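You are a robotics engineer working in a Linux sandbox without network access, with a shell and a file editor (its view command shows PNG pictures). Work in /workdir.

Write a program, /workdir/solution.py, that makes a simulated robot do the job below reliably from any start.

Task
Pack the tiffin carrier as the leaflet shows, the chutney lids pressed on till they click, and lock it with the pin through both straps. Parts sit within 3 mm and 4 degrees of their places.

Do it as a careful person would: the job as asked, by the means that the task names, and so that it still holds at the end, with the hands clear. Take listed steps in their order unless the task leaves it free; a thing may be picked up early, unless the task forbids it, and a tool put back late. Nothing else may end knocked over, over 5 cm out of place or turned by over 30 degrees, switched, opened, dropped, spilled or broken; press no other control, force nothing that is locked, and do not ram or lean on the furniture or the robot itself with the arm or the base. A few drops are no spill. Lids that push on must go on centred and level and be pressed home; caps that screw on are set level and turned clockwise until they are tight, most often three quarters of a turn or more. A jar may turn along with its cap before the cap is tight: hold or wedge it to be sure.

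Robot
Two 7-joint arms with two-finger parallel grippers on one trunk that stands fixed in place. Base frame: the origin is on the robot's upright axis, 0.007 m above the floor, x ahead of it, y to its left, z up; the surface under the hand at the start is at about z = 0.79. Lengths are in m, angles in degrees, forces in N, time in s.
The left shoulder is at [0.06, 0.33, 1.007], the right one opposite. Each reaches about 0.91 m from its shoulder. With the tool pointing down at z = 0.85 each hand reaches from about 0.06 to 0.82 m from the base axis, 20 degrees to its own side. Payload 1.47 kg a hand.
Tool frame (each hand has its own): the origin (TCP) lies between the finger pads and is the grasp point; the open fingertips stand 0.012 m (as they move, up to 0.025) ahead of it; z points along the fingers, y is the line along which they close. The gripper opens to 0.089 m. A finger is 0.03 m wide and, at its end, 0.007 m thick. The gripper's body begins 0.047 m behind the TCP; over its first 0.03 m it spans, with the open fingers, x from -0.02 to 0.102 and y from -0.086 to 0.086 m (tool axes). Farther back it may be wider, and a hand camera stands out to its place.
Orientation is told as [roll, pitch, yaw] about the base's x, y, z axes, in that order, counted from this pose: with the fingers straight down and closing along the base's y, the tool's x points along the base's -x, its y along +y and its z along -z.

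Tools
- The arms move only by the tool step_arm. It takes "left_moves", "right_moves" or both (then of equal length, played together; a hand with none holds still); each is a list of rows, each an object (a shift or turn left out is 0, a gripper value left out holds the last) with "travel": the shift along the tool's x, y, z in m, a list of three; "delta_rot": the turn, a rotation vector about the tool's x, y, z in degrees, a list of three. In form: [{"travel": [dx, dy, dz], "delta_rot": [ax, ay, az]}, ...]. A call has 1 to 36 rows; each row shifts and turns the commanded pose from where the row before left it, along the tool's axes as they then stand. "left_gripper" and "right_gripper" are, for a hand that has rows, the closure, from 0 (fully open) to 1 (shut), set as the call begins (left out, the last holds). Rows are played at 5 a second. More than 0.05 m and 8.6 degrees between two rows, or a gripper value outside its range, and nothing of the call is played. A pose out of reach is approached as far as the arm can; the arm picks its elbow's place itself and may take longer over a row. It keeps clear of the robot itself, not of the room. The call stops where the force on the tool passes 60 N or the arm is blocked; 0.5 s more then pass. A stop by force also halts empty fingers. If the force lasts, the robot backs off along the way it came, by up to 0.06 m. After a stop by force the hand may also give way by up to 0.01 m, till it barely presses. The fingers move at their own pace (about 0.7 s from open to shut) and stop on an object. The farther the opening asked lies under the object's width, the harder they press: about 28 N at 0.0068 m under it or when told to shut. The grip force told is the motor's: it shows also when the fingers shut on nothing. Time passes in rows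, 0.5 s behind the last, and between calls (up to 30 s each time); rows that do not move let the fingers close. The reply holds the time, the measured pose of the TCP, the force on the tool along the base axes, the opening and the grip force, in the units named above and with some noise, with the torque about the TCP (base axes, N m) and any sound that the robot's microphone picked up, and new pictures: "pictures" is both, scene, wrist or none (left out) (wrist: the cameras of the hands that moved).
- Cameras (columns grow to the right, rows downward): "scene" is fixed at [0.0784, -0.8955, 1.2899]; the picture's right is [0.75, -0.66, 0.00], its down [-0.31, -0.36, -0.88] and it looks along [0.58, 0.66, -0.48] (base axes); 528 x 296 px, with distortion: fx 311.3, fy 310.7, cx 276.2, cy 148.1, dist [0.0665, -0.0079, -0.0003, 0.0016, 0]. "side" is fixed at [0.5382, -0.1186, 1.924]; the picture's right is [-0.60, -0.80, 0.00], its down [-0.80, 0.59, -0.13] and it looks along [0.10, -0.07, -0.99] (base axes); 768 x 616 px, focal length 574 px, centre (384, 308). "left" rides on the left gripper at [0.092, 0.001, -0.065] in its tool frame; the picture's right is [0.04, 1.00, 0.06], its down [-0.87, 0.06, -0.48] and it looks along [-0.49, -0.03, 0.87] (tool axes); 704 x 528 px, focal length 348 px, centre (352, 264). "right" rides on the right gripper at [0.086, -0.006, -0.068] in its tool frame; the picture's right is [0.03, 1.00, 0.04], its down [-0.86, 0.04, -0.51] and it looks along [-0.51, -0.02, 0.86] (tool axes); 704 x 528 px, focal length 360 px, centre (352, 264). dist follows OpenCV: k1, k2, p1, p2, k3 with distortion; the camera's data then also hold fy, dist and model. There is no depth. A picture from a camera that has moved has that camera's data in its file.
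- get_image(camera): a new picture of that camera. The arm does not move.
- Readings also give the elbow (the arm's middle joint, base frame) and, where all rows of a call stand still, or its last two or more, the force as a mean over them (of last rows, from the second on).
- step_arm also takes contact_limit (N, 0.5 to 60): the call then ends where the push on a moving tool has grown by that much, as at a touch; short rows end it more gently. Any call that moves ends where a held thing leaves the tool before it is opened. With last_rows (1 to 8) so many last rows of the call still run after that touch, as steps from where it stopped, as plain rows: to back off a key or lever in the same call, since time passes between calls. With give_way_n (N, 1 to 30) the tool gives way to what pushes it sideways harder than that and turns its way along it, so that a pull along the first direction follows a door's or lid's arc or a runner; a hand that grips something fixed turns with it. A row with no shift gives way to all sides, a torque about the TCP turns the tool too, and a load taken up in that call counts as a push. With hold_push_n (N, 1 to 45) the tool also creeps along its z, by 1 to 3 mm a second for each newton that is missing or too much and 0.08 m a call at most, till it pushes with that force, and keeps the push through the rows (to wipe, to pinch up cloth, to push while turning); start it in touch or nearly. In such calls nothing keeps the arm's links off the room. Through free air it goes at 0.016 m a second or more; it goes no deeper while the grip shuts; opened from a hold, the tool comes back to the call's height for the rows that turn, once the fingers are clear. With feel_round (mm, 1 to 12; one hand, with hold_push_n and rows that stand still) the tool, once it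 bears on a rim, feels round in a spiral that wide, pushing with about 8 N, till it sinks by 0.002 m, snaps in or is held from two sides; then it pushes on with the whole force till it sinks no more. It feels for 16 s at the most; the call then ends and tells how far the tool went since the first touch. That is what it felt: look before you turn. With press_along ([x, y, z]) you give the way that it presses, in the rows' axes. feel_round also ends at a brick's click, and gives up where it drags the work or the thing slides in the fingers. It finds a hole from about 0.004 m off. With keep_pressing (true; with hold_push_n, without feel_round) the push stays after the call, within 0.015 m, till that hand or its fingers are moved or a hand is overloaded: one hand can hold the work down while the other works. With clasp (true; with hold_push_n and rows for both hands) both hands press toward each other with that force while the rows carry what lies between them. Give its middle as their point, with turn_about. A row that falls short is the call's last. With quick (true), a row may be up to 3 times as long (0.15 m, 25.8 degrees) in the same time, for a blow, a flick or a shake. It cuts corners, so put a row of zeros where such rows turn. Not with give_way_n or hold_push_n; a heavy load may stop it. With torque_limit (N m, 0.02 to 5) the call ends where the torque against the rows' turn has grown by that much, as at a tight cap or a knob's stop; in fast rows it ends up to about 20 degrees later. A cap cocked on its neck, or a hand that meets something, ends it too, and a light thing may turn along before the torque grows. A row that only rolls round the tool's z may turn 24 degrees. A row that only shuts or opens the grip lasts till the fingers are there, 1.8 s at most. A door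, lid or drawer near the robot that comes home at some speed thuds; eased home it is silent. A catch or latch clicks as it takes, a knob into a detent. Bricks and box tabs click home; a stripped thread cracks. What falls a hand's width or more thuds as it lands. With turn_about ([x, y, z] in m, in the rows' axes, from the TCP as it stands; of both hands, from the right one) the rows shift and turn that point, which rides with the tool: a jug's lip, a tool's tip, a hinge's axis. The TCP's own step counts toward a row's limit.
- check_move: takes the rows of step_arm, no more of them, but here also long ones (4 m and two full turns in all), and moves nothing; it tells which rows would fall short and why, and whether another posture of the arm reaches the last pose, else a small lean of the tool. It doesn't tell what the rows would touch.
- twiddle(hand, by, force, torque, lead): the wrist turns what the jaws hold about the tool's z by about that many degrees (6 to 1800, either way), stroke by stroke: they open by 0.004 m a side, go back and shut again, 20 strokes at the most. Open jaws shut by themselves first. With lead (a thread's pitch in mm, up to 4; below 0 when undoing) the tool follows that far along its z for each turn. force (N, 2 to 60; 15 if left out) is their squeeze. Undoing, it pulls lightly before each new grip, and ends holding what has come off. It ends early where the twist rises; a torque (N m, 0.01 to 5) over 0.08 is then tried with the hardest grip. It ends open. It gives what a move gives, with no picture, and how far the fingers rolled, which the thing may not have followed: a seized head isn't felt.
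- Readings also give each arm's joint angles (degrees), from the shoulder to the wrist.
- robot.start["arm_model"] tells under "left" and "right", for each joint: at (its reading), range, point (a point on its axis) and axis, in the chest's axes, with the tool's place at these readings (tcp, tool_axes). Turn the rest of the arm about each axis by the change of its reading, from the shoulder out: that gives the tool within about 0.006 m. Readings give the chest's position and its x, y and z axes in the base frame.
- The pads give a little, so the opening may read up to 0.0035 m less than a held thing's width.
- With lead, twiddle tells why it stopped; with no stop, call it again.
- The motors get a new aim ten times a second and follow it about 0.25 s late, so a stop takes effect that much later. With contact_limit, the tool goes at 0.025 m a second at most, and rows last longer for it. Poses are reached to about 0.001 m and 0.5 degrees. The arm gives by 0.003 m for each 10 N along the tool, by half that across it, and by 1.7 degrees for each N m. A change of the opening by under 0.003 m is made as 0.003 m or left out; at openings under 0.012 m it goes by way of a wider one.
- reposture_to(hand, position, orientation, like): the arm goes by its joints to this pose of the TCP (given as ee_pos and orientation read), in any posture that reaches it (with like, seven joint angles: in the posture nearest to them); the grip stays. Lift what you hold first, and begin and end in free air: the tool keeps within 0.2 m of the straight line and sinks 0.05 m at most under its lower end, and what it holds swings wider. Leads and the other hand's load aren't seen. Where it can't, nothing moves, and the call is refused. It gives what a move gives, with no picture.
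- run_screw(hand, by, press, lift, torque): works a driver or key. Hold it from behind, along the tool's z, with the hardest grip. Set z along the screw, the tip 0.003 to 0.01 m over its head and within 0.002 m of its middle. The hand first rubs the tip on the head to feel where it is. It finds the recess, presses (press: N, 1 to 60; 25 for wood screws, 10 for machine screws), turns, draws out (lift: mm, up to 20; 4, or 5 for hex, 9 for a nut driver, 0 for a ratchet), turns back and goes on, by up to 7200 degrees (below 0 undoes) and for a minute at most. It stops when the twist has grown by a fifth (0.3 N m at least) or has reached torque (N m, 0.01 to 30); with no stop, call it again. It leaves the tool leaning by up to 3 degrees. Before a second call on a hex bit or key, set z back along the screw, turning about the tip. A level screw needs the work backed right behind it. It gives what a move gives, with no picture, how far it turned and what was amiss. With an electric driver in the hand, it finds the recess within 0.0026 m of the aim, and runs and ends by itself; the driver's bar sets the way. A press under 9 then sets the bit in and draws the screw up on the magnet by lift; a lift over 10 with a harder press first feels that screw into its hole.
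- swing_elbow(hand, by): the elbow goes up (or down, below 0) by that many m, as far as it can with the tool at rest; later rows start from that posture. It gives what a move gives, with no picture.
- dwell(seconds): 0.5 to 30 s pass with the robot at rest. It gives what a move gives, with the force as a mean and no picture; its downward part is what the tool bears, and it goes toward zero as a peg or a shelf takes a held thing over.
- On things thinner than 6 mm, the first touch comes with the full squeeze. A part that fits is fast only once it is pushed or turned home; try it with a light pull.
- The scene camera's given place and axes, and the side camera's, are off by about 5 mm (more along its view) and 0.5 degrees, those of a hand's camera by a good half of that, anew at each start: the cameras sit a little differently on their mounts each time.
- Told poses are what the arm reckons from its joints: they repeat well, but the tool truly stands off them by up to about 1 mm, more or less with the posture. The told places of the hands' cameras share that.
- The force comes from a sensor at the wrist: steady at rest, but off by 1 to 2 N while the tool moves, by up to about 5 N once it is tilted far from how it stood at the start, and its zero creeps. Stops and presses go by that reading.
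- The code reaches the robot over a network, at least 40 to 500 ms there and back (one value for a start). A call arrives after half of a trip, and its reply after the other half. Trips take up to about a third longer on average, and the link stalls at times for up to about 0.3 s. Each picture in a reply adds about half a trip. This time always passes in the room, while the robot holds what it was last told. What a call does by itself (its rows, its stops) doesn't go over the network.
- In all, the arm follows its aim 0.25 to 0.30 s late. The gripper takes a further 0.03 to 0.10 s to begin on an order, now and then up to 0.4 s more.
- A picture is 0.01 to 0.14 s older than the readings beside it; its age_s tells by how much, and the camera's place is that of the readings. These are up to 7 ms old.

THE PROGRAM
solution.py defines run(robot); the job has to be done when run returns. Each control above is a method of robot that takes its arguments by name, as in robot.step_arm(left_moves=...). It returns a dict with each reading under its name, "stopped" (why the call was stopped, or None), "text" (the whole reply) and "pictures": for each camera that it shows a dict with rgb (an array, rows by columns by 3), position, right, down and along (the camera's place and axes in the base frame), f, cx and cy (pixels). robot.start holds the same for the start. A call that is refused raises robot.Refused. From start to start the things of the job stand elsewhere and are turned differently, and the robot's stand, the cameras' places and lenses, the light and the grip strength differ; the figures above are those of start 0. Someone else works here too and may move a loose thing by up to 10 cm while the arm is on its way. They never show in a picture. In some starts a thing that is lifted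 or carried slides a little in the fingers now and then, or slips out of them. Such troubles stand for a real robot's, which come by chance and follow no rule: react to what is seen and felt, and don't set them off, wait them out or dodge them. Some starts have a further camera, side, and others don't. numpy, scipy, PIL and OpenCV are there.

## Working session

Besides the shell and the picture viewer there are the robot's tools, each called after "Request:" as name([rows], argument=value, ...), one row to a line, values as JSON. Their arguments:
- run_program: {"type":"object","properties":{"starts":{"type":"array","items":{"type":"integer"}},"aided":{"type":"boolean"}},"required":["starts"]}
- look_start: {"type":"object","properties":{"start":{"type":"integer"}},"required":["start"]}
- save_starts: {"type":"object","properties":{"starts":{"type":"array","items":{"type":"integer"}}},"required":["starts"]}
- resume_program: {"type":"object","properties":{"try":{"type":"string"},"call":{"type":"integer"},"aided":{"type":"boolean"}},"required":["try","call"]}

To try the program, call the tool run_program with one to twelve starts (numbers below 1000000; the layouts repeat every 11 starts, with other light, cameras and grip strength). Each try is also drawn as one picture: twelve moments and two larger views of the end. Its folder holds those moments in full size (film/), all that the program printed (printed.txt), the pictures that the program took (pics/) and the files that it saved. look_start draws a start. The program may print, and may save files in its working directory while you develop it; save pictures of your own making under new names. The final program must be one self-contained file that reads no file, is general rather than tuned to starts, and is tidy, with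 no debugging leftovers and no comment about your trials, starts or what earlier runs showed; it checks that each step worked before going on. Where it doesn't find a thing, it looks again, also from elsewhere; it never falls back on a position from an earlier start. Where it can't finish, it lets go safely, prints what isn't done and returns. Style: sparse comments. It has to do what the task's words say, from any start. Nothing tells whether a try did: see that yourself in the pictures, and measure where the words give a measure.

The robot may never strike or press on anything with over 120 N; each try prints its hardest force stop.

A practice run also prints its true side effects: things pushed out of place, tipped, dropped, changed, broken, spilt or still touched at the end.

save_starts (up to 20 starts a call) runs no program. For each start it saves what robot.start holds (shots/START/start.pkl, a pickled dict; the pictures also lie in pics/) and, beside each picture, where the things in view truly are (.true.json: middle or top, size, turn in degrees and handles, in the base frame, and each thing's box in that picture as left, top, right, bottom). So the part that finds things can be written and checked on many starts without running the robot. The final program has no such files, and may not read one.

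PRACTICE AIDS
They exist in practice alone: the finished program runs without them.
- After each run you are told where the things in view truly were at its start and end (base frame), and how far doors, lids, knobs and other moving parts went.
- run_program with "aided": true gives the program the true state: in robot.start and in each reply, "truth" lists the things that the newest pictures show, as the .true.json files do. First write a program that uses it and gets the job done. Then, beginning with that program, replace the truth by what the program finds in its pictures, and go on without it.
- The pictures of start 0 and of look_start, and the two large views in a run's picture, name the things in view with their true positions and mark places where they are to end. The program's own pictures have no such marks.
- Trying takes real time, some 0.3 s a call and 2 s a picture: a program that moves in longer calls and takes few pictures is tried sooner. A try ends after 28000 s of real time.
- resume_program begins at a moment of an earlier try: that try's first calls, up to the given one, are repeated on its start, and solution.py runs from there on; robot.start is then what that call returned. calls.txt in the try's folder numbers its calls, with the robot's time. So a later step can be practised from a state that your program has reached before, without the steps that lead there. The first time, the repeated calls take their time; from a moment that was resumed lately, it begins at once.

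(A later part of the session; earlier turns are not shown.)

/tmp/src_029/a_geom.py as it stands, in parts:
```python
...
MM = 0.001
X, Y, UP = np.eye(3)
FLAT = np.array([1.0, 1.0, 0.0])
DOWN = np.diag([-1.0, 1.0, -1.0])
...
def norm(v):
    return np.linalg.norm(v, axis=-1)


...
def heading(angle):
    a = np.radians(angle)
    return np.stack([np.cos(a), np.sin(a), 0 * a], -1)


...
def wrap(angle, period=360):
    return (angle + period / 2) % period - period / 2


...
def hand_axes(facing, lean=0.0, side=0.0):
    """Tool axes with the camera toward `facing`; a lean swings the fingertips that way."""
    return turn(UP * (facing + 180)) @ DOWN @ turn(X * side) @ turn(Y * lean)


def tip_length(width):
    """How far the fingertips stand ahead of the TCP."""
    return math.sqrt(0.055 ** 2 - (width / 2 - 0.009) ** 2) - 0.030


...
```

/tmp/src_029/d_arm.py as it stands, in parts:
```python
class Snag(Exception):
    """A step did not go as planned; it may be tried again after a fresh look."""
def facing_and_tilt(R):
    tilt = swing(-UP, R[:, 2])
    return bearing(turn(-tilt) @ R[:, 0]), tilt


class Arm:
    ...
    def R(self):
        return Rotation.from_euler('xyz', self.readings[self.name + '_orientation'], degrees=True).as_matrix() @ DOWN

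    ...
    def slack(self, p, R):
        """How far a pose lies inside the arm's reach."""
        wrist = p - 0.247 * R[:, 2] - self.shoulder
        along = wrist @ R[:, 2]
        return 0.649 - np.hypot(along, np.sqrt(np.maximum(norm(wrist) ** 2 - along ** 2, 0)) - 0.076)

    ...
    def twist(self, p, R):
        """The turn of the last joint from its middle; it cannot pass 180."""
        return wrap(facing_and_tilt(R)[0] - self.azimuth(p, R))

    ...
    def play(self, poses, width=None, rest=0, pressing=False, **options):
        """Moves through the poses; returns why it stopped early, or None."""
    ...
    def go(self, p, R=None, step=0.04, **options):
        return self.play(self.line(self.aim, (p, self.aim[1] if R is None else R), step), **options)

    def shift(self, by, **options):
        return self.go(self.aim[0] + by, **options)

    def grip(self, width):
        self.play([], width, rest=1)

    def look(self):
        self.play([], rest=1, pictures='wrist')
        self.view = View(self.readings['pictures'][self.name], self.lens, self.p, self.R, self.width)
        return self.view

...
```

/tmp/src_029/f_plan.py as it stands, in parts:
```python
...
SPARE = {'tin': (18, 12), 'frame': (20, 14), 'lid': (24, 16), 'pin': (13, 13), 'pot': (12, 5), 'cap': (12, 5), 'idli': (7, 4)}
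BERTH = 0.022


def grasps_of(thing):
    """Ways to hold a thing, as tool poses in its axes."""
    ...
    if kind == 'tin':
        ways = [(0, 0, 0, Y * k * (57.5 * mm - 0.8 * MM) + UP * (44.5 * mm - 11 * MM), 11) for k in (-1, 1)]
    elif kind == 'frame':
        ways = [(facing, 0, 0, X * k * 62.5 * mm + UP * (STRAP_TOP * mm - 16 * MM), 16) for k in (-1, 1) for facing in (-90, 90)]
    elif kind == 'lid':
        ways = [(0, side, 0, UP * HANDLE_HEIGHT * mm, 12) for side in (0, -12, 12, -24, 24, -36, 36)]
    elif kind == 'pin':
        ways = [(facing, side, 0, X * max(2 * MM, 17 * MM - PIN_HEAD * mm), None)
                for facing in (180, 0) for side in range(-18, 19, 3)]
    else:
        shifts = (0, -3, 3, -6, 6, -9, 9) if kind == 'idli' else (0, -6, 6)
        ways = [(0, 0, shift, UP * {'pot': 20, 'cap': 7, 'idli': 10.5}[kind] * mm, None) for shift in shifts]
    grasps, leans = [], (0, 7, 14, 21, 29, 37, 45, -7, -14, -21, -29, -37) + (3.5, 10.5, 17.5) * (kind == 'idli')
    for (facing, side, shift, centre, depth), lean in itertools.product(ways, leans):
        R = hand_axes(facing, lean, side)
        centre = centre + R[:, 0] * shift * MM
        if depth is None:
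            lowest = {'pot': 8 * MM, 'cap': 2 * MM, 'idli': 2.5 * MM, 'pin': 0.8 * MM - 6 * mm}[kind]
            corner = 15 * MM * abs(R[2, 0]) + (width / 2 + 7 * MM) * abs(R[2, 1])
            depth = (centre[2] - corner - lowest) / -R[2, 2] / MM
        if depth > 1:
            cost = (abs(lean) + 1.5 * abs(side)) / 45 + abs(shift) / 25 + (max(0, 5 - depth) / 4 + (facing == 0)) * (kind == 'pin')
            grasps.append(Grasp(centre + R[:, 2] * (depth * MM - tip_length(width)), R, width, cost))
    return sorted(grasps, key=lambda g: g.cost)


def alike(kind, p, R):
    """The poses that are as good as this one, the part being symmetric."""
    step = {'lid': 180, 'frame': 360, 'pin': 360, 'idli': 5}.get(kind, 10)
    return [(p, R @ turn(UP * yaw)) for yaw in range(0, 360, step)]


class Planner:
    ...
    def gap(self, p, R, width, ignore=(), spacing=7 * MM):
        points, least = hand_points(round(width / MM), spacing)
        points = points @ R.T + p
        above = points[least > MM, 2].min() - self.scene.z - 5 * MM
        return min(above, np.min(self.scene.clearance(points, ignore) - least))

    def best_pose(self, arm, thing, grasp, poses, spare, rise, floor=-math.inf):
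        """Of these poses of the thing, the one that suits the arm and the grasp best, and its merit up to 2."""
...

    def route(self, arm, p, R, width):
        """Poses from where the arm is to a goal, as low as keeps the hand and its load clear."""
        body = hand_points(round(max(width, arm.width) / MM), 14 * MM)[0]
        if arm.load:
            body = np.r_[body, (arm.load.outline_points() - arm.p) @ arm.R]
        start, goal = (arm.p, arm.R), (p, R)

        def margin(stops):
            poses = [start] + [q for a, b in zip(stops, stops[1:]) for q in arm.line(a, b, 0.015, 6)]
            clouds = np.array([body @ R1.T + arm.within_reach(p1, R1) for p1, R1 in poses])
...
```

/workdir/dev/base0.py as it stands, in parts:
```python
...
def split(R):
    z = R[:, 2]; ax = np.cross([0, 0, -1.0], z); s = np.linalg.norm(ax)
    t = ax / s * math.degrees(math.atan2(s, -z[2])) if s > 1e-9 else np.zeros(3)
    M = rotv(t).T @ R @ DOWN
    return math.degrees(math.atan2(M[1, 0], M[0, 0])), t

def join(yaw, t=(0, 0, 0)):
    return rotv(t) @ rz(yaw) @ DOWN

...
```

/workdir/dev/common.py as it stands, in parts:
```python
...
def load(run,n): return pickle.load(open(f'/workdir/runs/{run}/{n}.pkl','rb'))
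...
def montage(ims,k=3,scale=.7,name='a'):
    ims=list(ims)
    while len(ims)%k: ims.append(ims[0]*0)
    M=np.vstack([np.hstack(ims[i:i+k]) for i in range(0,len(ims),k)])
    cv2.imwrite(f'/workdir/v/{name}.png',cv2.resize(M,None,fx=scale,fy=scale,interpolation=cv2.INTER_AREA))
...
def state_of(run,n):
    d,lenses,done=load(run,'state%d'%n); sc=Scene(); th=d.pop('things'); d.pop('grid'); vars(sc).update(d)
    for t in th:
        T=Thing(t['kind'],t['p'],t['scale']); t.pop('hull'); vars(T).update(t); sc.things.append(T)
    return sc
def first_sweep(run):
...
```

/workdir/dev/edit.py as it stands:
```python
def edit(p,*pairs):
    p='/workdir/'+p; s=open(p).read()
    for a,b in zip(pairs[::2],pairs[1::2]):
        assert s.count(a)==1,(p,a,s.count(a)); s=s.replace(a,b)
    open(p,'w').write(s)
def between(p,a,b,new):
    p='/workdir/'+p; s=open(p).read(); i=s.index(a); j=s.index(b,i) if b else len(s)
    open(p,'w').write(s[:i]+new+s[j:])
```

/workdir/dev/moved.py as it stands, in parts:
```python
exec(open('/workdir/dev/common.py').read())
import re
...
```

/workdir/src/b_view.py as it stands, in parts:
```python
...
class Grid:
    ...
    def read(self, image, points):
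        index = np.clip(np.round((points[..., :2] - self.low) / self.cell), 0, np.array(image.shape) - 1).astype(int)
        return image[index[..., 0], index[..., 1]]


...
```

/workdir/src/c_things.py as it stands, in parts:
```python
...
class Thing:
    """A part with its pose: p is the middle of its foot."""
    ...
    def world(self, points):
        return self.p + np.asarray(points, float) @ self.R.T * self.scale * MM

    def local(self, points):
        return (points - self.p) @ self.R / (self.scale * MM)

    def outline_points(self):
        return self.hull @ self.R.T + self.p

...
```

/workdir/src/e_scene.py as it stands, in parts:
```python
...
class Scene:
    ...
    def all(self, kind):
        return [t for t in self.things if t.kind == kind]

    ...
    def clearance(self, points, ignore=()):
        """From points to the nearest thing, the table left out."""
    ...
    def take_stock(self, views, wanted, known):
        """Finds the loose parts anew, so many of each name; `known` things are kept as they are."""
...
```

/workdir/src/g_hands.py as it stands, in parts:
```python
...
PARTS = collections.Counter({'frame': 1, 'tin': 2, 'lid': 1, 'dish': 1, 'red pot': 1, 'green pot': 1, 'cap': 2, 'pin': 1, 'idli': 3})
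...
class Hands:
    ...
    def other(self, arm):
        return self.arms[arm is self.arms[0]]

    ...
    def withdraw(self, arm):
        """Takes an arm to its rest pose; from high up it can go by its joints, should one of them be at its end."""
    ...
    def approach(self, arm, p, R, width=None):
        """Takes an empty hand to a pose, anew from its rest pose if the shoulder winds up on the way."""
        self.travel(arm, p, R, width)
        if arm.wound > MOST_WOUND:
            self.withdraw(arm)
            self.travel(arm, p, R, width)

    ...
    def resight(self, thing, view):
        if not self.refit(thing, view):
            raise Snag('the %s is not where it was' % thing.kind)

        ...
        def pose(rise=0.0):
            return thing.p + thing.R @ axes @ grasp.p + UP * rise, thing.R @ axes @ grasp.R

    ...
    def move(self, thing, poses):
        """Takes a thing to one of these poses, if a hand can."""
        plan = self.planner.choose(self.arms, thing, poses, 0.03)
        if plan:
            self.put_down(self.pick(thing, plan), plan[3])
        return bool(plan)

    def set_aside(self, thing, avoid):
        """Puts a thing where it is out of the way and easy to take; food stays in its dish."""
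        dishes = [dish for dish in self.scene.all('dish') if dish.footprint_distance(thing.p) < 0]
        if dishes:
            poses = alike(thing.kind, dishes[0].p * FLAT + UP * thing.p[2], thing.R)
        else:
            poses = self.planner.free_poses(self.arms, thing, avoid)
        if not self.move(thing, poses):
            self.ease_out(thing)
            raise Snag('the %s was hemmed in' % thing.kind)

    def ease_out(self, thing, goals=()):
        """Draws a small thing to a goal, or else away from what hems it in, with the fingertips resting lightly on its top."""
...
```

```bash
cd /workdir && cat src/e_scene.py
```

```text
def carrier_rings(views):
    """The rims of the tins, lid and frame, known by having one size and lying on two levels."""
    rings = [Thing('ring', centre, radius / (59 * MM)) for centre, radius, _ in
             rings_in(views, np.arange(42, 104, 2.0) * MM, 0.78)]
    rings = max(([b for b in rings if abs(b.scale / a.scale - 1) < 0.05 and abs(b.p[2] - a.p[2]) < 0.075]
                 for a in rings), key=len, default=[])
    if len(rings) < 2:
        raise Snag('the tins are not to be seen')
    calibrate(views, rings)
    return rings


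class Scene:
    """The table, the parts on it and whatever else stands in the way."""

    def __init__(self):
        self.z, self.scale, self.middle, self.things = None, None, None, []
        self.grid = Grid(0.01)
        self.inland, self.room = np.zeros(self.grid.xy.shape[:2]), None

    def gauge(self, rings):
        """Takes the table's height and the parts' size from the rims."""
        def explained(rim):
            drops = [(rim.p[2] - r.p[2]) / (rim.scale * MM) for r in rings]
            high = [(r, PROFILE['tin'][0][1]) for r, d in zip(rings, drops) if abs(d) < 6]
            low = [(r, 6.1) for r, d in zip(rings, drops) if abs(d - 38.2) < 7]
            return [m for m in high + low if abs(m[0].scale / rim.scale - 1) < 0.025] if low else []

        rims = max(map(explained, rings), key=len)
        if not rims:
            raise Snag('the tins are not to be seen')
        self.scale = np.mean([r.scale for r, _ in rims]) * 59 / 59.38
        self.z = np.mean([r.p[2] - h * self.scale * MM for r, h in rims])
        self.middle = np.min([norm(self.grid.xy - r.p[:2]) for r, _ in rims], 0) < 0.2

    def all(self, kind):
        return [t for t in self.things if t.kind == kind]

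    def spot(self, views, kind, cue='solid', height=0.0):
        """Things of a round kind that stand `height` above the table, best first."""
        radius, top = max(PROFILE[kind])
        mm = self.scale * MM
        # The foot of a bottle matches half the outline of a small white thing.
        least, found = {'idli': 0.72, 'cap': 0.62}.get(kind, 0.5) if cue == 'solid' else 0.5, []
        for centre, _, _ in disc_peaks(views, cue, [radius * mm], self.z + (height + top) * mm, Grid(2 * MM), 0.3)[:8]:
            thing = Thing(kind, centre - UP * top * mm, self.scale, cue=cue)
            if kind in ('lid', 'frame') and thing.spin(views, np.arange(-180, 0, 2.0)) < 0.45:
                continue
            share = thing.fit(views, 4, twist=(0, 0, 10 * (kind in BOXES)))
            if share > least:
                found.append((share + thing.contrast(views)[0], thing))
        return [thing for _, thing in sorted(found, key=lambda f: -f[0])]

    def spot_askew(self, views, name, floor, grid):
        """Small things that may lie askew on others, a little above the height `floor`, best first."""
        kind, cue = (name.split()[::-1] + ['any'])[:2]
        (radius, top), mm, found, best = max(PROFILE[kind]), self.scale * MM, [], []
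        for height in range(0, 49, 8):
            for centre, _, _ in disc_peaks(views, cue, [radius * mm], floor + (height + top) * mm, grid, 0.15)[:12]:
                for tilt in (0, 40):
                    thing = Thing(kind, centre - UP * top * mm, self.scale, cue=cue)
                    found.append((thing.fit(views, 4, (10, 10, 10), (tilt, tilt, 0)) - tilt / 600, thing))
        for share, thing in sorted(found, key=lambda f: -f[0]):
            colours = np.concatenate([sample(v.rgb, v.project(thing.world([UP * top]))) for v in views])
            pale = np.sum(colours.min(1) > 0.6 * colours.max(1)) > 1
            if share > 0.58 and (pale or kind == 'pot') and all(norm(thing.p - t.p) > 30 * mm for t in best):
                best.append(thing)
        return [thing for thing in best if self.grid.read(self.inland, thing.p) > -0.04
                and all(norm(thing.p - t.p) > (9 if t.kind == kind else 20) * mm for t in self.all('idli') + self.all('cap'))]

    def spot_pin(self, views):
        grid, z = Grid(2 * MM), self.z + 6 * self.scale * MM
        dark, seen = 0.0, 0.0
        for view in views:
            uv = view.project(grid.points(z))
            dark, seen = dark + sample(view.lens.dark(view.rgb) * view.clear, uv), seen + sample(view.clear, uv)
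        dark /= np.maximum(seen, 1)
        blob = cv2.GaussianBlur(dark, (0, 0), 3 * self.scale) - cv2.GaussianBlur(dark, (0, 0), 9 * self.scale)
        blob *= self.grid.read(self.inland, grid.xy) > 0.01
        found = []
        for i, j in sorted(np.argwhere((blob > 0.15) & (blob == cv2.dilate(blob, np.ones((15, 15))))),
                           key=lambda at: -blob[tuple(at)])[:4]:
            pin = Thing('pin', np.r_[grid.xy[i, j], z], self.scale)
            near = sorted(views, key=lambda v: norm(v.eye - pin.p) - sample(v.clear, v.project(pin.p[None]))[0])[:3]
            pin.spin(near, np.arange(0, 360, 1.5))
            pin.seek(near, 5)
            pin.R = pin.R @ turn(-Y)
            pin.fit(near, 4, twist=(0, 0, 10))
            found.append((min(pin.contrast(near, which=slice(k, k + 1))[0] for k in (0, 1)), pin))
        return [pin for match, pin in sorted(found, key=lambda f: -f[0]) if match > 0.25]

    def map_table(self, views):
        """How far each cell lies inside the table's edge."""
        bare, seen = 0.0, 0.0
        for view in views:
            uv = view.project(self.grid.points(self.z))
            lit = view.rgb[..., 2] > 0.4 * view.lens.light
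            bare += sample((1 - view.lens.solid(view.rgb)) * lit * view.clear, uv)
            seen += sample(view.clear, uv)
        labels, _ = ndimage.label(ndimage.binary_opening(bare > 0.7 * np.maximum(seen, 1), iterations=2))
        cells = np.argwhere(np.isin(labels, labels[self.middle & (labels > 0)]))
        if not len(cells):
            raise Snag('the table is not to be seen')
        top = (self.inland > 0).astype(np.uint8)
        cv2.fillConvexPoly(top, cv2.convexHull(cells[:, ::-1].astype(np.int32)), 1)
        self.inland = (ndimage.distance_transform_edt(top) - ndimage.distance_transform_edt(1 - top)) * self.grid.cell

    def map_obstacles(self, views):
        """The distance, from any point, to things on the table that are not parts of the job."""
        cells = np.array([self.grid.points(self.z + h) for h in np.arange(0, 0.275, self.grid.cell)])
        odd, plain, places = [], [], [view.project(cells) for view in views]
        for view in views:
            pixels = np.moveaxis(np.mgrid[:view.rgb.shape[0], :view.rgb.shape[1]][::-1], 0, -1)
            judged = view.clear * (self.grid.read(self.inland, view.lift(view.eye + view.ray(pixels), self.z)) > 0.021)
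            mask = ((view.lens.solid(view.rgb) > 0.6) | (warmth(view.rgb) < 1.6 * view.lens.table - 0.3)) * judged
            for thing in self.things:
                view.paint(mask, thing.outline_points(), 0, 7)
            odd.append(cv2.dilate(cv2.medianBlur(mask, 3), np.ones((9, 9))))
            plain.append(judged * (1 - odd[-1]))
        strange, bare = (sum(map(sample, masks, places)) for masks in (odd, plain))
        possible = strange + 0.5 > 3.5 * bare
        standing = np.minimum.accumulate(possible) & (strange[0] > 0.9)
        # Polished walls mirror the table, so of some things only the top is seen.
        for mask, uv in zip(odd, places):
            for u, v in np.unique(uv[standing] // 4, axis=0).astype(int) * 4:
                cv2.circle(mask, (u, v), 14, 0, -1)
        taken = standing | (possible & (sum(map(sample, odd, places)) > 1.9))
        for k in range(1, len(taken)):
            taken[k] |= taken[k - 1] & (bare[k] < 0.5)
        taken = np.pad(np.maximum.accumulate(taken[::-1])[::-1], ((0, 12), (0, 0), (0, 0)))
        taken[0, -1, -1] = True
        self.room = (ndimage.distance_transform_edt(~taken) - 1.0) * self.grid.cell

    def clearance(self, points, ignore=()):
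        """From points to the nearest thing, the table left out."""
        index = np.concatenate([points[..., 2:] - self.z, points[..., :2] - self.grid.low], -1) / self.grid.cell
        gap = ndimage.map_coordinates(self.room, np.moveaxis(index, -1, 0), order=1, mode='nearest')
        for thing in self.things:
            if thing not in ignore:
                near = norm(points - thing.p) < norm(thing.hull).max() + 0.05
                gap[near] = np.minimum(gap[near], thing.distance(points[near]))
        return gap

    def take_stock(self, views, wanted, known):
        """Finds the loose parts anew, so many of each name; `known` things are kept as they are."""
        self.things = list(known)
        self.map_table(views)
        for name, count in wanted.items():
            found = self.spot_pin(views) if name == 'pin' else self.spot(views, *name.split()[::-1])
            rims = [(t.p, max(PROFILE[t.kind])[0] * t.scale * MM) for t in self.things if t.kind != 'pin']
            found = [t for t in found if all(norm((t.p - p) * FLAT) > r for p, r in rims)]
            if name == 'idli':
                found = self.spot(views, name, 'on leaf', LEAF) + found
            self.things += [t for t in found if self.grid.read(self.inland, t.p) > -0.04][:count]
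        self.map_obstacles(views)
```

```bash
cd /workdir && sed -n '444,460p;478,495p' runs/037_start312/calls.txt | tr '\n' ';'; python - <<'E'
exec(open('/workdir/dev/common.py').read())
ims=[]
for n in ('500_right','502_right','534_right','536_right','538_right','570_right'):
    im=cv2.imread(f'runs/037_start312/pics/{n}.png'); cv2.putText(im,n,(10,30),0,1,(0,255,255),2); ims.append(im)
montage(ims,3,.7,'p312')
E
ls runs/037_start312/film; cat dev/t_plan.py | head -40; cat dev/moved.py | head -40
```

```text
444 994.5 s step_arm;445 996.8 s step_arm;446 997.7 s step_arm;447 1000.0 s step_arm;448 1001.1 s step_arm;449 1006.7 s step_arm;450 1007.7 s step_arm;451 1009.9 s step_arm;452 1010.9 s step_arm;453 1012.6 s step_arm;454 1014.0 s step_arm;455 1015.1 s step_arm;456 1017.1 s step_arm;457 1019.4 s dwell;458 1020.5 s step_arm;459 1021.9 s step_arm;460 1023.5 s step_arm;478 1065.5 s step_arm;479 1066.6 s step_arm;480 1069.3 s step_arm;481 1070.3 s step_arm;482 1077.5 s step_arm;483 1078.5 s step_arm;484 1084.8 s step_arm;485 1085.9 s step_arm;486 1088.0 s step_arm;487 1089.0 s step_arm;488 1090.7 s step_arm;489 1091.9 s step_arm;490 1093.1 s step_arm;491 1094.7 s step_arm;492 1097.0 s dwell;493 1098.0 s step_arm;494 1099.2 s step_arm;495 1100.6 s step_arm;00_0s.png
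01_40s.png
02_116s.png
03_172s.png
04_243s.png
05_418s.png
06_584s.png
07_902s.png
08_1054s.png
09_1233s.png
10_1516s.png
11_1746s.png
exec(open('/workdir/dev/common.py').read())
def scene_of(k):
    d=pickle.load(open(f'/workdir/dev/scene{k}.pkl','rb')); sc=Scene(); th=d.pop('things'); d.pop('grid'); vars(sc).update(d)
    for t in th:
        T=Thing(t['kind'],t['p'],t['scale'],cue=t['cue']); T.R=t['R']; sc.things.append(T)
    return sc
arms=[Arm(None,{'chest position':[0,0,1.007]},n) for n in ('left','right')]
for k in map(int,sys.argv[1:]):
    sc=scene_of(k); P=Planner(sc); fr=sc.all('frame')[0]; mm=sc.scale*MM
    W,yaw,bl=P.work_site(arms,fr); out=[]; t0=time.time()
    def do(ts,goals,rise):
        for t in sorted(ts,key=lambda t:min(norm(t.p-a.shoulder) for a in arms)):
            if t.packed: continue
            pl=P.choose(arms,t,goals,rise)
            if pl: break
        if not pl: out.append(t.kind+' NONE'); t.p,t.R=goals[0]; return t
        a,g,st,go=pl; f=lambda q,sp:'%.0f/%.0f'%(P.gap(q[0]+q[1]@g.p,q[1]@g.R,g.width+sp*MM,[t])*1e3,a.slack(q[0]+q[1]@g.p,q[1]@g.R)*1e3)
        out.append('%s %s%.0f %s %s'%(t.kind,a.name[0],norm(facing_and_tilt(g.R)[1]),f(st,SPARE[t.kind][0]),f(go,SPARE[t.kind][1]))); t.p,t.R=go; return t
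    for b in bl:
        sp=P.free_spots(arms,b,W); do([b],[(p,turn(UP*y)) for p in sp for y in range(0,360,20)],.03); out.append(str(b.p[:2]))
    do([fr],[(W,turn(UP*yaw))],.03)
    def pack(kind,loc,rise): do(sc.all(kind),alike(kind,fr.world(loc),fr.R@turn(UP*90*(kind=='lid'))),rise*mm).packed=True
    pack('tin',[0,0,4.4],116)
    for a in (90,210,330): pack('idli',heading(a)*28+UP*8.4,55)
    pack('tin',[0,0,44],77)
    for y in (26.5,-26.5): pack('pot',[0,y,48],55)
    for y in (26.5,-26.5): pack('cap',[0,y,65],38)
    pack('lid',[0,0,84.5],36); pack('pin',[80.5,0,98],0)
    print(k,'t%.0f'%(time.time()-t0),W[:2],yaw,' | '.join(out))
exec(open('/workdir/dev/common.py').read())
import re
for d in sorted(r for a in sys.argv[1:] for r in glob.glob(f'/workdir/runs/{a}*')):
    L=open(d+'/log.txt').read(); last=None
    for m in re.finditer(r'< SNAG \w+ the (\w+) (is not where|slipped)',L):
        n=int(re.findall(r'look v(\d+)',L[:m.start()])[-1])
        if n==last: continue
        last=n; name={'pot':'chutney pot','carrier':'tiffin frame'}.get(m.group(1)) or NAME[m.group(1)]
        def at(ns):
            best=[]
            for k in ns:
                try: T=[u for u in load(d.split('/')[-1],'v%03d'%k)['truth'] if u['name'].endswith(name)]
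                except FileNotFoundError: continue
                if len(T)>len(best): best=T
            return best
        A,B=at(range(n-(m.group(2)!='slipped'),n-4,-1)),at(range(n+1,n+9))
        far=lambda u,O: min([norm(np.subtract(u['centre'],o['centre'])) for o in O],default=1)
        if not A or not B: continue
        a,b=max(A,key=lambda u:far(u,B)),max(B,key=lambda u:far(u,A))
        print(d.split('/')[-1],n,m.group(1),m.group(2)[:6],a['centre'],'->',(np.subtract(b['centre'],a['centre'])*1e3).round(),'yaw',wrap(b['yaw']-a['yaw']),'tilt',b['tilt'])
```

View /workdir/v/p312.png

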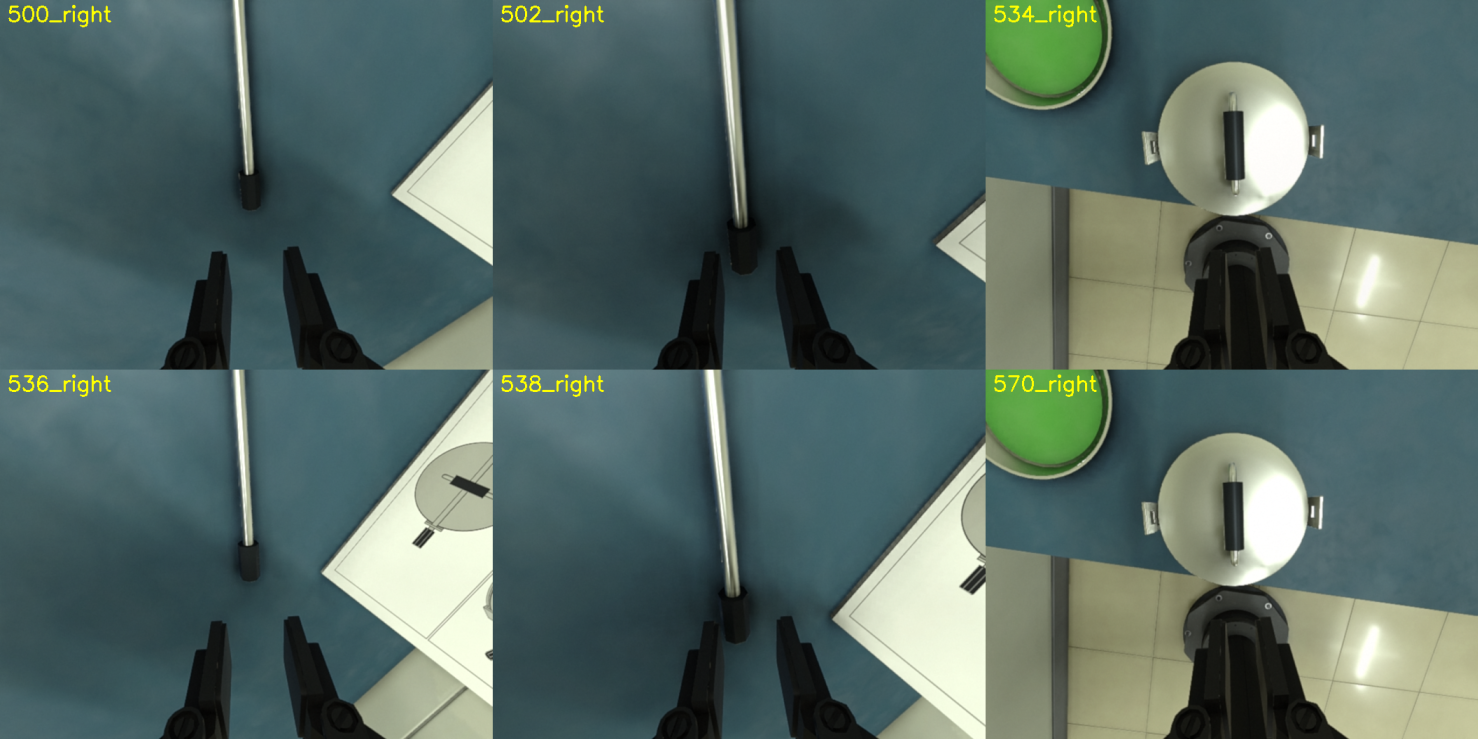

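```bash
cd /workdir && python - <<'E'
import glob,re,collections
C=collections.Counter(); N=collections.Counter()
for d in sorted(glob.glob('runs/0[23]*')):
    try: L=open(d+'/log.txt').read()
    except FileNotFoundError: continue
    picks=list(re.finditer(r'> pick \[(\d+)\] (\w+) \((\w+) (tilt\d+)',L))
    for m,nx in zip(picks,picks[1:]+[None]):
        seg=L[m.start():nx.start() if nx else None]; slip='slipped' in seg
        N[m.group(2)]+=1; C[m.group(2)]+=slip
        if m.group(2)=='pin':
            w=re.findall(r'w ([\d.]+)/([\d.]+)',seg[:seg.find('< pick')])
            print(d[5:],m.group(1),m.group(4),w[-2:],'SLIP' if slip else '')
print({k:(C[k],N[k]) for k in N})
E
grep -n -B14 -m1 "SNAG.*slipped" runs/036_start210/log.txt | cut -c1-260
```

```text
020_start55 348 tilt0 [('17.0', '27.6'), ('17.0', '27.9')] 
020_start56 327 tilt0 [('13.3', '27.8'), ('13.3', '28.2')] 
020_start57 369 tilt12 [('14.1', '27.7'), ('14.1', '28.2')] 
020_start57 409 tilt0 [('14.1', '27.8'), ('14.1', '27.7')] 
020_start58 398 tilt0 [('16.0', '21.1'), ('16.0', '20.7')] 
020_start59 342 tilt3 [('14.7', '28.5'), ('14.7', '27.8')] 
020_start60 434 tilt0 [('13.2', '27.9'), ('13.2', '27.9')] 
020_start61 372 tilt0 [('13.3', '28.4'), ('13.3', '28.1')] 
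020_start62 327 tilt3 [('14.4', '27.6'), ('14.4', '28.3')] 
020_start63 424 tilt0 [('16.0', '27.7'), ('16.0', '28.0')] 
020_start64 368 tilt0 [('14.5', '24.9'), ('14.5', '25.4')] 
020_start66 393 tilt0 [('17.2', '27.8'), ('17.2', '27.4')] 
022_start67 347 tilt0 [('13.3', '27.8'), ('13.3', '27.7')] 
022_start68 338 tilt12 [('14.3', '23.0'), ('14.3', '22.8')] 
022_start68 378 tilt0 [('13.6', '23.2'), ('13.6', '23.0')] 
022_start70 324 tilt6 [('14.3', '22.0'), ('14.3', '21.9')] 
022_start71 319 tilt0 [('13.2', '21.2'), ('13.2', '20.3')] 
022_start73 360 tilt3 [('14.1', '27.5'), ('14.1', '27.7')] 
022_start73 404 tilt0 [('14.5', '27.5'), ('14.5', '27.8')] 
022_start74 348 tilt0 [('16.0', '27.8'), ('16.0', '27.7')] 
022_start75 338 tilt0 [('14.3', '27.0'), ('14.3', '26.6')] 
022_start76 331 tilt6 [('15.2', '27.8'), ('15.2', '28.0')] 
022_start76 370 tilt0 [('15.2', '27.9'), ('15.2', '27.5')] 
022_start77 392 tilt0 [('17.2', '27.6'), ('17.2', '27.8')] 
022_start77 436 tilt0 [('17.5', '28.1'), ('17.5', '28.0')] 
022_start78 381 tilt0 [('13.2', '28.0'), ('13.2', '27.8')] 
029_start79 331 tilt12 [('14.5', '25.1'), ('14.5', '24.8')] 
029_start80 564 tilt0 [('15.6', '27.6'), ('15.6', '27.6')] 
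029_start81 442 tilt6 [('14.8', '27.3'), ('14.8', '27.6')] 
029_start82 318 tilt0 [('13.1', '27.7'), ('13.1', '28.5')] 
029_start82 359 tilt0 [('13.7', '28.1'), ('13.7', '28.0')] 
029_start83 339 tilt0 [('13.2', '21.9'), ('13.2', '22.1')] 
029_start84 356 tilt3 [('13.9', '20.8'), ('13.9', '20.5')] 
029_start84 401 tilt0 [('15.1', '21.1'), ('15.1', '21.1')] 
029_start85 361 tilt0 [('16.1', '19.9'), ('16.1', '20.5')] 
029_start86 395 tilt0 [('14.4', '28.3'), ('14.4', '27.9')] 
029_start87 350 tilt3 [('15.2', '28.0'), ('15.2', '27.0')] 
029_start88 389 tilt0 [('17.2', '28.1'), ('17.2', '28.0')] 
029_start88 433 tilt0 [('17.6', '27.9'), ('17.6', '27.9')] 
029_start89 347 tilt0 [('13.2', '27.8'), ('13.2', '27.8')] 
029_start90 368 tilt12 [('14.3', '28.2'), ('14.0', '27.5')] 
036_start203 332 tilt0 [('13.2', '21.1'), ('13.2', '20.5')] 
036_start204 359 tilt0 [('13.3', '28.1'), ('13.3', '28.2')] 
036_start205 376 tilt3 [('14.1', '28.1'), ('14.1', '27.8')] SLIP
036_start205 411 tilt0 [('14.1', '27.6'), ('14.1', '28.0')] 
036_start206 334 tilt0 [('16.3', '28.0'), ('16.3', '27.7')] 
036_start207 330 tilt0 [('14.5', '28.0'), ('14.5', '27.7')] 
036_start207 375 tilt0 [('14.8', '28.0'), ('14.8', '27.8')] 
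036_start210 324 tilt0 [('13.7', '27.7'), ('13.7', '27.8')] SLIP
036_start210 359 tilt0 [('13.7', '27.8'), ('13.7', '27.9')] 
{'lid': (0, 49), 'frame': (1, 49), 'tin': (2, 133), 'idli': (7, 169), 'pot': (0, 93), 'cap': (8, 148), 'pin': (2, 50)}
607-  [325] t716 r n18 [ 0.6497 -0.5271  0.8133] err [-0.1 -0.1 -0. ] 0.3 F [ 0.6 -0.2 -0.4] M [0.02 0.06 0.01] w 25.6/0.0 q7 -5,40,-17,87,12,55,-90   
608-  [326] look v088 right
609-    fit pin solid 0.92 moved [-0.4 -1.5  0. ] [ 0. -0.  0.] TRUTH d [-0.  -0.8 -0.6] tilt 1.0/1 v088
610-    fit pin solid 0.92 moved [0.1 0.5 0. ] [-0. -0.  0.] TRUTH d [-0.  -0.8 -0.6] tilt 1.0/1 v088
611-  [327] t718 r n6 [ 0.6493 -0.5272  0.7505] err [-0.1 -0.1 -0. ] 0.1 F [ 0.3 -0.4 -0.3] M [0.03 0.07 0.01] w 25.6/0.0 q7 -6,46,-15,88,14,48,-90   
612-  [328] look v089 right
613-    fit pin solid 0.93 moved [-0.6 -0.6  0. ] [0. 0. 0.] TRUTH d [-0.7 -1.4 -0.6] tilt 1.0/1 v089
614-    fit pin solid 0.93 moved [0.9 0.9 0. ] [ 0. -0.  0.] TRUTH d [-0.7 -1.4 -0.6] tilt 1.0/1 v089
615-    fit pin solid 0.93 moved [-0.1 -0.1  0. ] [ 0. -0.  0.] TRUTH d [-0.7 -1.4 -0.6] tilt 1.0/1 v089
616-  [329] t721 r n1 [ 0.6487 -0.5274  0.733 ] err [-0.   0.3 -0.3] 0.1 F [ 0.5 -0.2  0. ] M [0.02 0.08 0.01] w 25.6/0.2 q7 -5,48,-16,88,16,46,-92 3  
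617-  [330] t722 r n0 [ 0.6486 -0.5274  0.7331]  F [ 0.3 -0.1  0.3] M [0.01 0.09 0.02] w 13.7/27.7 q7 -5,48,-16,88,16,46,-92   
618-  [331] t723 r n1 [ 0.6488 -0.5284  0.7455] err [ 0.1 -0.9  0.3] 0.1 F [ 0.2 -0.2 -0.8] M [0.   0.06 0.01] w 13.7/27.8 q7 -5,47,-17,88,15,47,-92   
619-< pick right
620-  [333] t728 r n20 [ 0.6288 -0.362   0.7956] err [  13.2 -118.2  -31.3] 11.1 F [ 0.2 -0.3 -0. ] M [0.05 0.06 0.01] w 0.0/22.6 q7 9,32,-14,103,9,46,-89  RAISED 
621:< SNAG lock the pin slipped in the fingers
```

```bash
cd /workdir && python - <<'E'
exec(open('/workdir/dev/common.py').read())
import json
def cam(n):
    d=json.load(open(f'runs/037_start312/pics/{n}.json')); return np.array(d['position']),np.array([d['right'],d['down'],d['along']]).T
p0,A0=cam('000_right'); M=DOWN.T@A0
for n in ('502_right','538_right'):
    p,A=cam(n); R=A@M.T; f,t=facing_and_tilt(R)
    print(n,p,'facing %.0f'%f,'lean %.1f side %.1f'%(np.degrees(np.arcsin(R[2,0])),np.degrees(np.arcsin(R[2,1]))))
pin=Thing('pin',[0,0,0],1.10)
for g in grasps_of(pin):
    if g.R[0,0]<0 and g.R[2,1]>=-1e-9: print('lean %.0f side %.0f depth %.1f cost %.2f'%(np.degrees(np.arcsin(g.R[2,0])),np.degrees(np.arcsin(g.R[2,1])),((g.p-X*.0027)@g.R[:,2]+tip_length(g.width))*1e3,g.cost),end=' | ')
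E
ls runs/029_start79/state* runs/029_start90/state*; for s in 79 80 81 82 83 84 85 86 87 88 89 90; do echo -n "$s:$((s%11)) "; done; echo $((312%11))
```

```text
502_right [ 0.7108 -0.4247  0.8215] facing 122 lean -1.0 side 5.8
538_right [ 0.73   -0.4193  0.8193] facing 130 lean -0.9 side 18.2
lean 0 side 0 depth 5.8 cost 0.00 | lean 0 side 3 depth 5.1 cost 0.10 | lean 0 side 6 depth 4.4 cost 0.36 | lean 7 side 0 depth 4.0 cost 0.41 | lean -7 side 0 depth 4.0 cost 0.41 | lean 0 side 9 depth 3.7 cost 0.63 | lean 7 side 3 depth 3.3 cost 0.69 | lean -7 side 3 depth 3.3 cost 0.69 | lean 0 side 12 depth 3.0 cost 0.90 | lean 7 side 6 depth 2.6 cost 0.96 | lean -7 side 6 depth 2.6 cost 0.96 | lean 14 side 0 depth 2.2 cost 1.00 | lean -14 side 0 depth 2.2 cost 1.00 | lean 0 side 15 depth 2.3 cost 1.18 | lean 7 side 9 depth 1.9 cost 1.24 | lean -7 side 9 depth 1.9 cost 1.24 | lean 14 side 3 depth 1.5 cost 1.29 | lean -14 side 3 depth 1.5 cost 1.29 | lean 0 side 18 depth 1.6 cost 1.45 | lean 7 side 12 depth 1.2 cost 1.52 | lean -7 side 12 depth 1.2 cost 1.52 | runs/029_start79/state169.pkl
runs/029_start79/state192.pkl
runs/029_start79/state213.pkl
runs/029_start79/state232.pkl
runs/029_start79/state265.pkl
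runs/029_start79/state298.pkl
runs/029_start79/state306.pkl
runs/029_start79/state331.pkl
runs/029_start79/state69.pkl
runs/029_start79/state92.pkl
runs/029_start90/state119.pkl
runs/029_start90/state142.pkl
runs/029_start90/state207.pkl
runs/029_start90/state231.pkl
runs/029_start90/state252.pkl
runs/029_start90/state272.pkl
runs/029_start90/state304.pkl
runs/029_start90/state335.pkl
runs/029_start90/state343.pkl
runs/029_start90/state368.pkl
79:2 80:3 81:4 82:5 83:6 84:7 85:8 86:9 87:10 88:0 89:1 90:2 4
```

```bash
cd /workdir && timeout 550 python dev/moved.py 018 020 022 029 036 2>&1 | cut -c1-170
```

```text
018_start26 39 idli is not [0.773, 0.207, 0.723] -> [-52.  28.   0.] yaw 1.0 tilt 0
018_start26 53 idli slippe [0.667, 0.011, 0.861] -> [ -90.  -36. -133.] yaw 0.0 tilt 0
018_start26 65 idli is not [0.577, -0.025, 0.728] -> [0. 0. 0.] yaw 0.0 tilt 0
018_start26 96 pot slippe [0.627, -0.473, 0.722] -> [-69. 140.   0.] yaw 58.0 tilt 0
018_start26 146 pin slippe [0.725, -0.43, 0.714] -> [18.  9.  0.] yaw 5.0 tilt 135
018_start33 83 carrier is not [0.601, -0.009, 0.861] -> [0. 0. 0.] yaw 0.0 tilt 0
018_start34 57 pot slippe [0.56, -0.548, 0.72] -> [  9. 103.   0.] yaw -10.0 tilt 0
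018_start34 73 cap slippe [0.526, -0.411, 0.713] -> [-8.  3.  0.] yaw 13.0 tilt 0
018_start35 48 tin is not [0.6, -0.002, 0.724] -> [0. 0. 0.] yaw 0.0 tilt 0
018_start38 68 cap slippe [0.609, -0.311, 0.711] -> [ -1. 151.   0.] yaw 1.0 tilt 0
018_start38 101 pin slippe [0.789, -0.339, 0.711] -> [ 5. -1.  0.] yaw 1.0 tilt 45
018_start41 62 cap slippe [0.541, -0.259, 0.803] -> [-8. 92.  0.] yaw -55.0 tilt 0
018_start41 73 cap is not [0.533, -0.167, 0.803] -> [-5. 74.  0.] yaw 1.0 tilt 0
018_start42 68 cap slippe [0.593, -0.394, 0.72] -> [-23. 198.   0.] yaw 26.0 tilt 0
018_start42 98 lid slippe [0.774, -0.037, 0.739] -> [10.  1.  0.] yaw -4.0 tilt 0
020_start55 19 frame is not [0.745, -0.217, 0.861] -> [ -8. -73.   0.] yaw 0.0 tilt 0
020_start57 42 idli slippe [0.522, 0.495, 0.71] -> [ 0. -1.  0.] yaw -1.0 tilt 0
020_start58 56 pot is not [0.551, -0.563, 0.795] -> [-75.  -3.   0.] yaw -1.0 tilt 0
020_start59 19 frame is not [0.753, -0.176, 0.769] -> [-11. -54.   0.] yaw 0.0 tilt 0
020_start60 23 tin slippe [0.604, -0.183, 0.729] -> [-1. -1.  0.] yaw 0.0 tilt 0
020_start60 46 idli slippe [0.596, 0.025, 0.778] -> [  0.  -2. -54.] yaw 1.0 tilt 0
020_start60 88 cap is not [0.609, -0.311, 0.711] -> [ 75. -11.   0.] yaw 0.0 tilt 0
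020_start61 19 frame is not [0.755, -0.191, 0.753] -> [74. 46.  0.] yaw 0.0 tilt 0
020_start63 29 idli slippe [0.541, 0.373, 0.812] -> [ 1. -2.  0.] yaw -3.0 tilt 0
020_start63 73 cap slippe [0.541, -0.259, 0.803] -> [-29.  48.   0.] yaw 5.0 tilt 0
020_start65 39 idli is not [0.716, 0.253, 0.706] -> [-47.  -9.   0.] yaw 1.0 tilt 0
020_start66 38 idli slippe [0.719, 0.178, 0.807] -> [0. 0. 0.] yaw 0.0 tilt 0
022_start67 19 frame is not [0.718, -0.253, 0.763] -> [ 55. -52.   0.] yaw 3.0 tilt 0
022_start68 17 tin is not [0.591, 0.018, 0.719] -> [ 42. -38.   0.] yaw 1.0 tilt 0
022_start69 20 frame slippe [0.71, -0.216, 0.847] -> [ -2. -24.   0.] yaw -1.0 tilt 0
022_start69 72 cap slippe [0.484, -0.359, 0.787] -> [51. 56.  6.] yaw 40.0 tilt 12
022_start72 17 tin slippe [0.596, 0.001, 0.72] -> [  4. -18.   0.] yaw -6.0 tilt 0
022_start72 109 cap is not [0.617, -0.026, 0.783] -> [0. 0. 0.] yaw 0.0 tilt 148
022_start72 119 cap is not [0.617, -0.026, 0.783] -> [0. 0. 0.] yaw 0.0 tilt 148
022_start72 129 cap is not [0.617, -0.026, 0.783] -> [0. 0. 0.] yaw 0.0 tilt 148
022_start77 19 frame is not [0.745, -0.217, 0.861] -> [ 47. -19.   0.] yaw 0.0 tilt 0
022_start77 75 cap slippe [0.469, -0.426, 0.797] -> [ 5. 11.  0.] yaw -8.0 tilt 0
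029_start80 53 tin is not [0.651, 0.402, 0.807] -> [ 22. -21.   0.] yaw 0.0 tilt 0
029_start80 109 cap slippe [0.649, -0.25, 0.814] -> [ 1. -1.  3.] yaw 0.0 tilt 180
029_start81 38 idli slippe [0.571, -0.006, 0.877] -> [  12.   34. -149.] yaw 11.0 tilt 0
029_start83 20 frame is not [0.755, -0.191, 0.753] -> [71. 28.  0.] yaw -2.0 tilt 0
029_start86 67 pot is not [0.576, -0.515, 0.727] -> [63. 51.  0.] yaw 0.0 tilt 0
036_start205 34 idli is not [0.683, 0.372, 0.771] -> [-25. -17.   0.] yaw 1.0 tilt 0
036_start205 101 pin slippe [0.728, -0.267, 0.762] -> [-75.  47.   0.] yaw -15.0 tilt 1
036_start210 89 pin slippe [0.683, -0.456, 0.713] -> [-32. 119.   0.] yaw 12.0 tilt 1
```

```bash
cd /workdir && cat > dev/t_reach.py <<'E'
exec(open('/workdir/dev/common.py').read())
arms=[Arm(None,{'chest position':[0,0,1.007],n+'_ee_pos':np.array([.4,0,1.2]),n+'_orientation':[0,0,0]},n) for n in ('left','right')]
def states(run): return sorted(int(f.split('state')[-1][:-4]) for f in glob.glob(f'/workdir/runs/{run}/state*.pkl'))
def can(P,t,grasps):
    tall=min(t.hull[:,2].max(),.035)+.01
    return any(P.best_pose(a,t,g,alike(t.kind,t.p,t.R),SPARE[t.kind][0],tall)[1] for g in grasps for a in arms)
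def moves(sc,t,n,rng):
    p=t.p; k=0
    for _ in range(20*n):
        t.p=p+heading(rng.uniform(0,360))*rng.uniform(.03,.1)
        pts=t.outline_points()
        if sc.clearance(pts,[t]).min()>.004 and sc.grid.read(sc.inland,pts).min()>0:
            yield; k+=1
            if k==n: break
    t.p=p
if __name__=='__main__':
  rng=np.random.default_rng(0)
  for s in range(79,90):
    run=f'029_start{s}'; out=[]
    for kind in sys.argv[1:]:
        sc=state_of(run,states(run)[{'pin':-1,'lid':-2}.get(kind,0)]); P=Planner(sc)
        if kind=='frame':
            sc,S=first_sweep(run); sc.middle=norm(sc.grid.xy-(.62,-.05))<.3; sc.take_stock(S,PARTS,[]); P=Planner(sc)
        for t in sc.all(kind):
            r=[can(P,t,grasps_of(t)) for _ in moves(sc,t,30,rng)]
            out.append('%s %d/%d'%(kind,len(r)-sum(r),len(r)))
    print(s,' '.join(out),flush=True)
E
timeout 560 python dev/t_reach.py pin lid frame tin pot cap
```

```text
79 pin 8/30 lid 0/30 frame 0/30 tin 0/30 tin 0/30 pot 0/30 pot 0/30 cap 0/30 cap 0/30
80 pin 0/30 lid 0/30 frame 0/30 tin 0/30 tin 0/30 pot 0/30 pot 0/30 cap 0/30 cap 0/30
81 pin 5/30 lid 0/30 frame 0/30 tin 0/30 tin 0/30 pot 0/30 pot 0/30 cap 0/30 cap 0/30
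82 pin 0/30 lid 1/30 frame 0/30 tin 0/30 tin 0/30 pot 0/30 pot 0/30 cap 0/30 cap 0/30
83 pin 0/30 lid 0/30 frame 0/30 tin 0/30 tin 0/30 pot 0/30 pot 0/30 cap 0/30 cap 0/30
84 pin 2/30 lid 0/30 frame 0/30 tin 0/30 tin 0/30 pot 0/30 pot 0/30 cap 0/30 cap 0/30
85 pin 0/30 lid 0/30 frame 0/30 tin 0/30 tin 0/30 pot 0/30 pot 0/30 cap 0/30 cap 0/30
86 pin 0/30 lid 0/30 frame 0/30 tin 0/30 tin 0/30 pot 0/30 pot 0/30 cap 0/30 cap 0/30
87 pin 2/30 lid 0/30 frame 0/30 tin 0/30 tin 0/30 pot 0/30 pot 0/30 cap 0/30 cap 0/30
88 pin 0/30 lid 0/22 frame 0/30 tin 5/30 tin 0/30 pot 0/30 pot 0/30 cap 0/30 cap 0/30
89 pin 0/30 lid 0/30 frame 0/30 tin 0/30 tin 0/30 pot 0/30 pot 0/30 cap 0/30 cap 0/30
```

```bash
cd /workdir && cp -r src dev/src_037 && python - <<'E'
exec(open('dev/edit.py').read())
edit('src/f_plan.py',
"        if depth > 1:\n", "        if depth > (2.4 if kind == 'pin' else 1):\n",
"for side in range(-18, 19, 3)]", "for side in range(-15, 16, 3)]",
"""    def route(self, arm, p, R, width):
""",
'''    def ways_out(self, arm, pin):
        """Shifts along the table that bring a pin into the open and its head near the arm, best first."""
        def merit(way):
            path = pin.outline_points() + np.linspace(way / 4, way, 4)[:, None]
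            room = np.minimum(self.scene.clearance(path, [pin]), self.scene.grid.read(self.scene.inland, path)).min(1)
            return 3 * min(room.min(), 0.02) + min(room[-1], 0.06) - max(norm((pin.p + way - arm.shoulder) * FLAT), 0.62)

        return sorted((heading(a) * length for a in range(0, 360, 15) for length in (0.06, 0.12)), key=merit, reverse=True)[:12]

    def pinch(self, arms, pin, ways):
        """An arm, a tool pose with the corners of the pads astride a pin's shaft, and the first way that it can go, or None."""
        poses = []
        for x, facing, skew, lean in itertools.product(range(-40, -141, -25), (180, 0), range(-45, 46, 15), (20, 32, 45, -20, -32)):
            R = hand_axes(pin.yaw + facing + skew, lean)
            corner = R @ [math.copysign(15 * MM, -R[2, 0]), 0, tip_length(ASTRIDE)]
            p = pin.world(X * x) * FLAT + UP * (self.scene.z + 0.7 * MM) - corner
            poses.append((abs(lean) + 2 * abs(skew) + abs(x + 65) / 2, p, R))
        for way, (_, p, R), arm in itertools.product(ways, sorted(poses, key=lambda pose: pose[0]), arms):
            path = [p + UP * 0.03, p, p + way / 2, p + way]
            if (all(arm.slack(q, R) > 8 * MM and abs(arm.twist(q, R)) < 158 for q in path)
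                    and all(self.gap(q, R, ASTRIDE, [pin]) > 0 for q in path)):
                return arm, p, R, way

    def route(self, arm, p, R, width):
''',
"BERTH = 0.022\n", "BERTH, ASTRIDE = 0.022, 0.034\n")
edit('src/g_hands.py',
"""        if not self.move(thing, poses):
            self.ease_out(thing)
            raise Snag('the %s was hemmed in' % thing.kind)
""",
'''        if self.move(thing, poses):
            return
        if thing.kind == 'pin':
            self.draw_pin(thing, self.planner.ways_out(self.arms[1], thing))
        else:
            self.ease_out(thing)
        raise Snag('the %s was hard to get at' % thing.kind)

    def draw_pin(self, pin, ways):
        """Draws a pin whose head cannot be got at over the table, by its shaft."""
        plan = self.planner.pinch(self.arms, pin, ways)
        if not plan:
            raise Snag('the pin cannot be got at')
        arm, p, R, way = plan
        on_pin = pin.local(p)
        self.withdraw(self.other(arm))
        self.approach(arm, p + UP * 0.03, R, ASTRIDE)
        self.resight(pin, arm.look())
        arm.go(pin.world(on_pin), contact_limit=3)
        arm.grip(0)
        if arm.width > 2 * MM:
            arm.play([(arm.p + UP * 3 * MM, R), (arm.p + UP * 3 * MM + way, R), (arm.p + UP * MM + way, R)], contact_limit=6)
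        arm.grip(ASTRIDE)
        arm.shift(UP * 0.03)
''')
E
cat > dev/t_reach2.py <<'E'
__name__='x'; exec(open('/workdir/dev/t_reach.py').read())
rng=np.random.default_rng(0)
for s in range(79,90):
    run=f'029_start{s}'; sc=state_of(run,states(run)[-1]); P=Planner(sc); t=sc.all('pin')[0]; out=[can(P,t,grasps_of(t))]
    for _ in moves(sc,t,30,rng):
        if not can(P,t,grasps_of(t)):
            t0=time.time(); pl=P.pinch(arms,t,P.ways_out(arms[1],t)); dt=time.time()-t0
            if not pl: out.append('NONE(%.2f,%.2f) %.0fs'%(*t.p[:2],dt)); continue
            a,p,R,way=pl; u=copy.copy(t); sc.things.remove(t); u.p=t.p+way; ok=can(P,u,grasps_of(u)); sc.things.append(t)
            out.append('%s sk%.0f l%.0f %s'%(a.name[0],wrap(facing_and_tilt(R)[0]-t.yaw,180),np.degrees(np.arcsin(R[2,0])),'ok' if ok else 'STILL'))
    print(s,out,flush=True)
E
timeout 560 python dev/t_reach2.py
```

```text
79 [True, 'r sk-30 l45 ok', 'r sk-30 l45 ok', 'r sk-15 l45 ok', 'r sk-30 l32 ok', 'r sk-30 l45 ok', 'r sk-30 l45 ok', 'NONE(0.90,-0.18) 0s', 'r sk-45 l45 ok', 'r sk-30 l45 ok', 'r sk-30 l32 ok', 'NONE(0.88,-0.13) 0s', 'r sk-30 l32 ok', 'r sk-15 l45 ok']
80 [True]
81 [True, 'r sk0 l-20 ok', 'r sk0 l-20 ok', 'r sk0 l-20 ok', 'r sk0 l-20 ok', 'r sk0 l-20 ok', 'r sk0 l-20 ok', 'r sk0 l-32 ok', 'r sk0 l-20 ok', 'r sk0 l-20 ok', 'r sk0 l-20 ok', 'r sk0 l-20 ok', 'r sk0 l-20 ok', 'r sk0 l-20 ok']
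82 [True]
83 [True]
84 [True, 'r sk-0 l-20 ok', 'r sk-0 l-20 ok', 'r sk-0 l-20 ok', 'r sk-0 l-20 ok']
85 [True]
86 [True]
87 [True, 'r sk0 l-32 ok', 'r sk0 l-32 ok']
88 [True]
89 [True]
```

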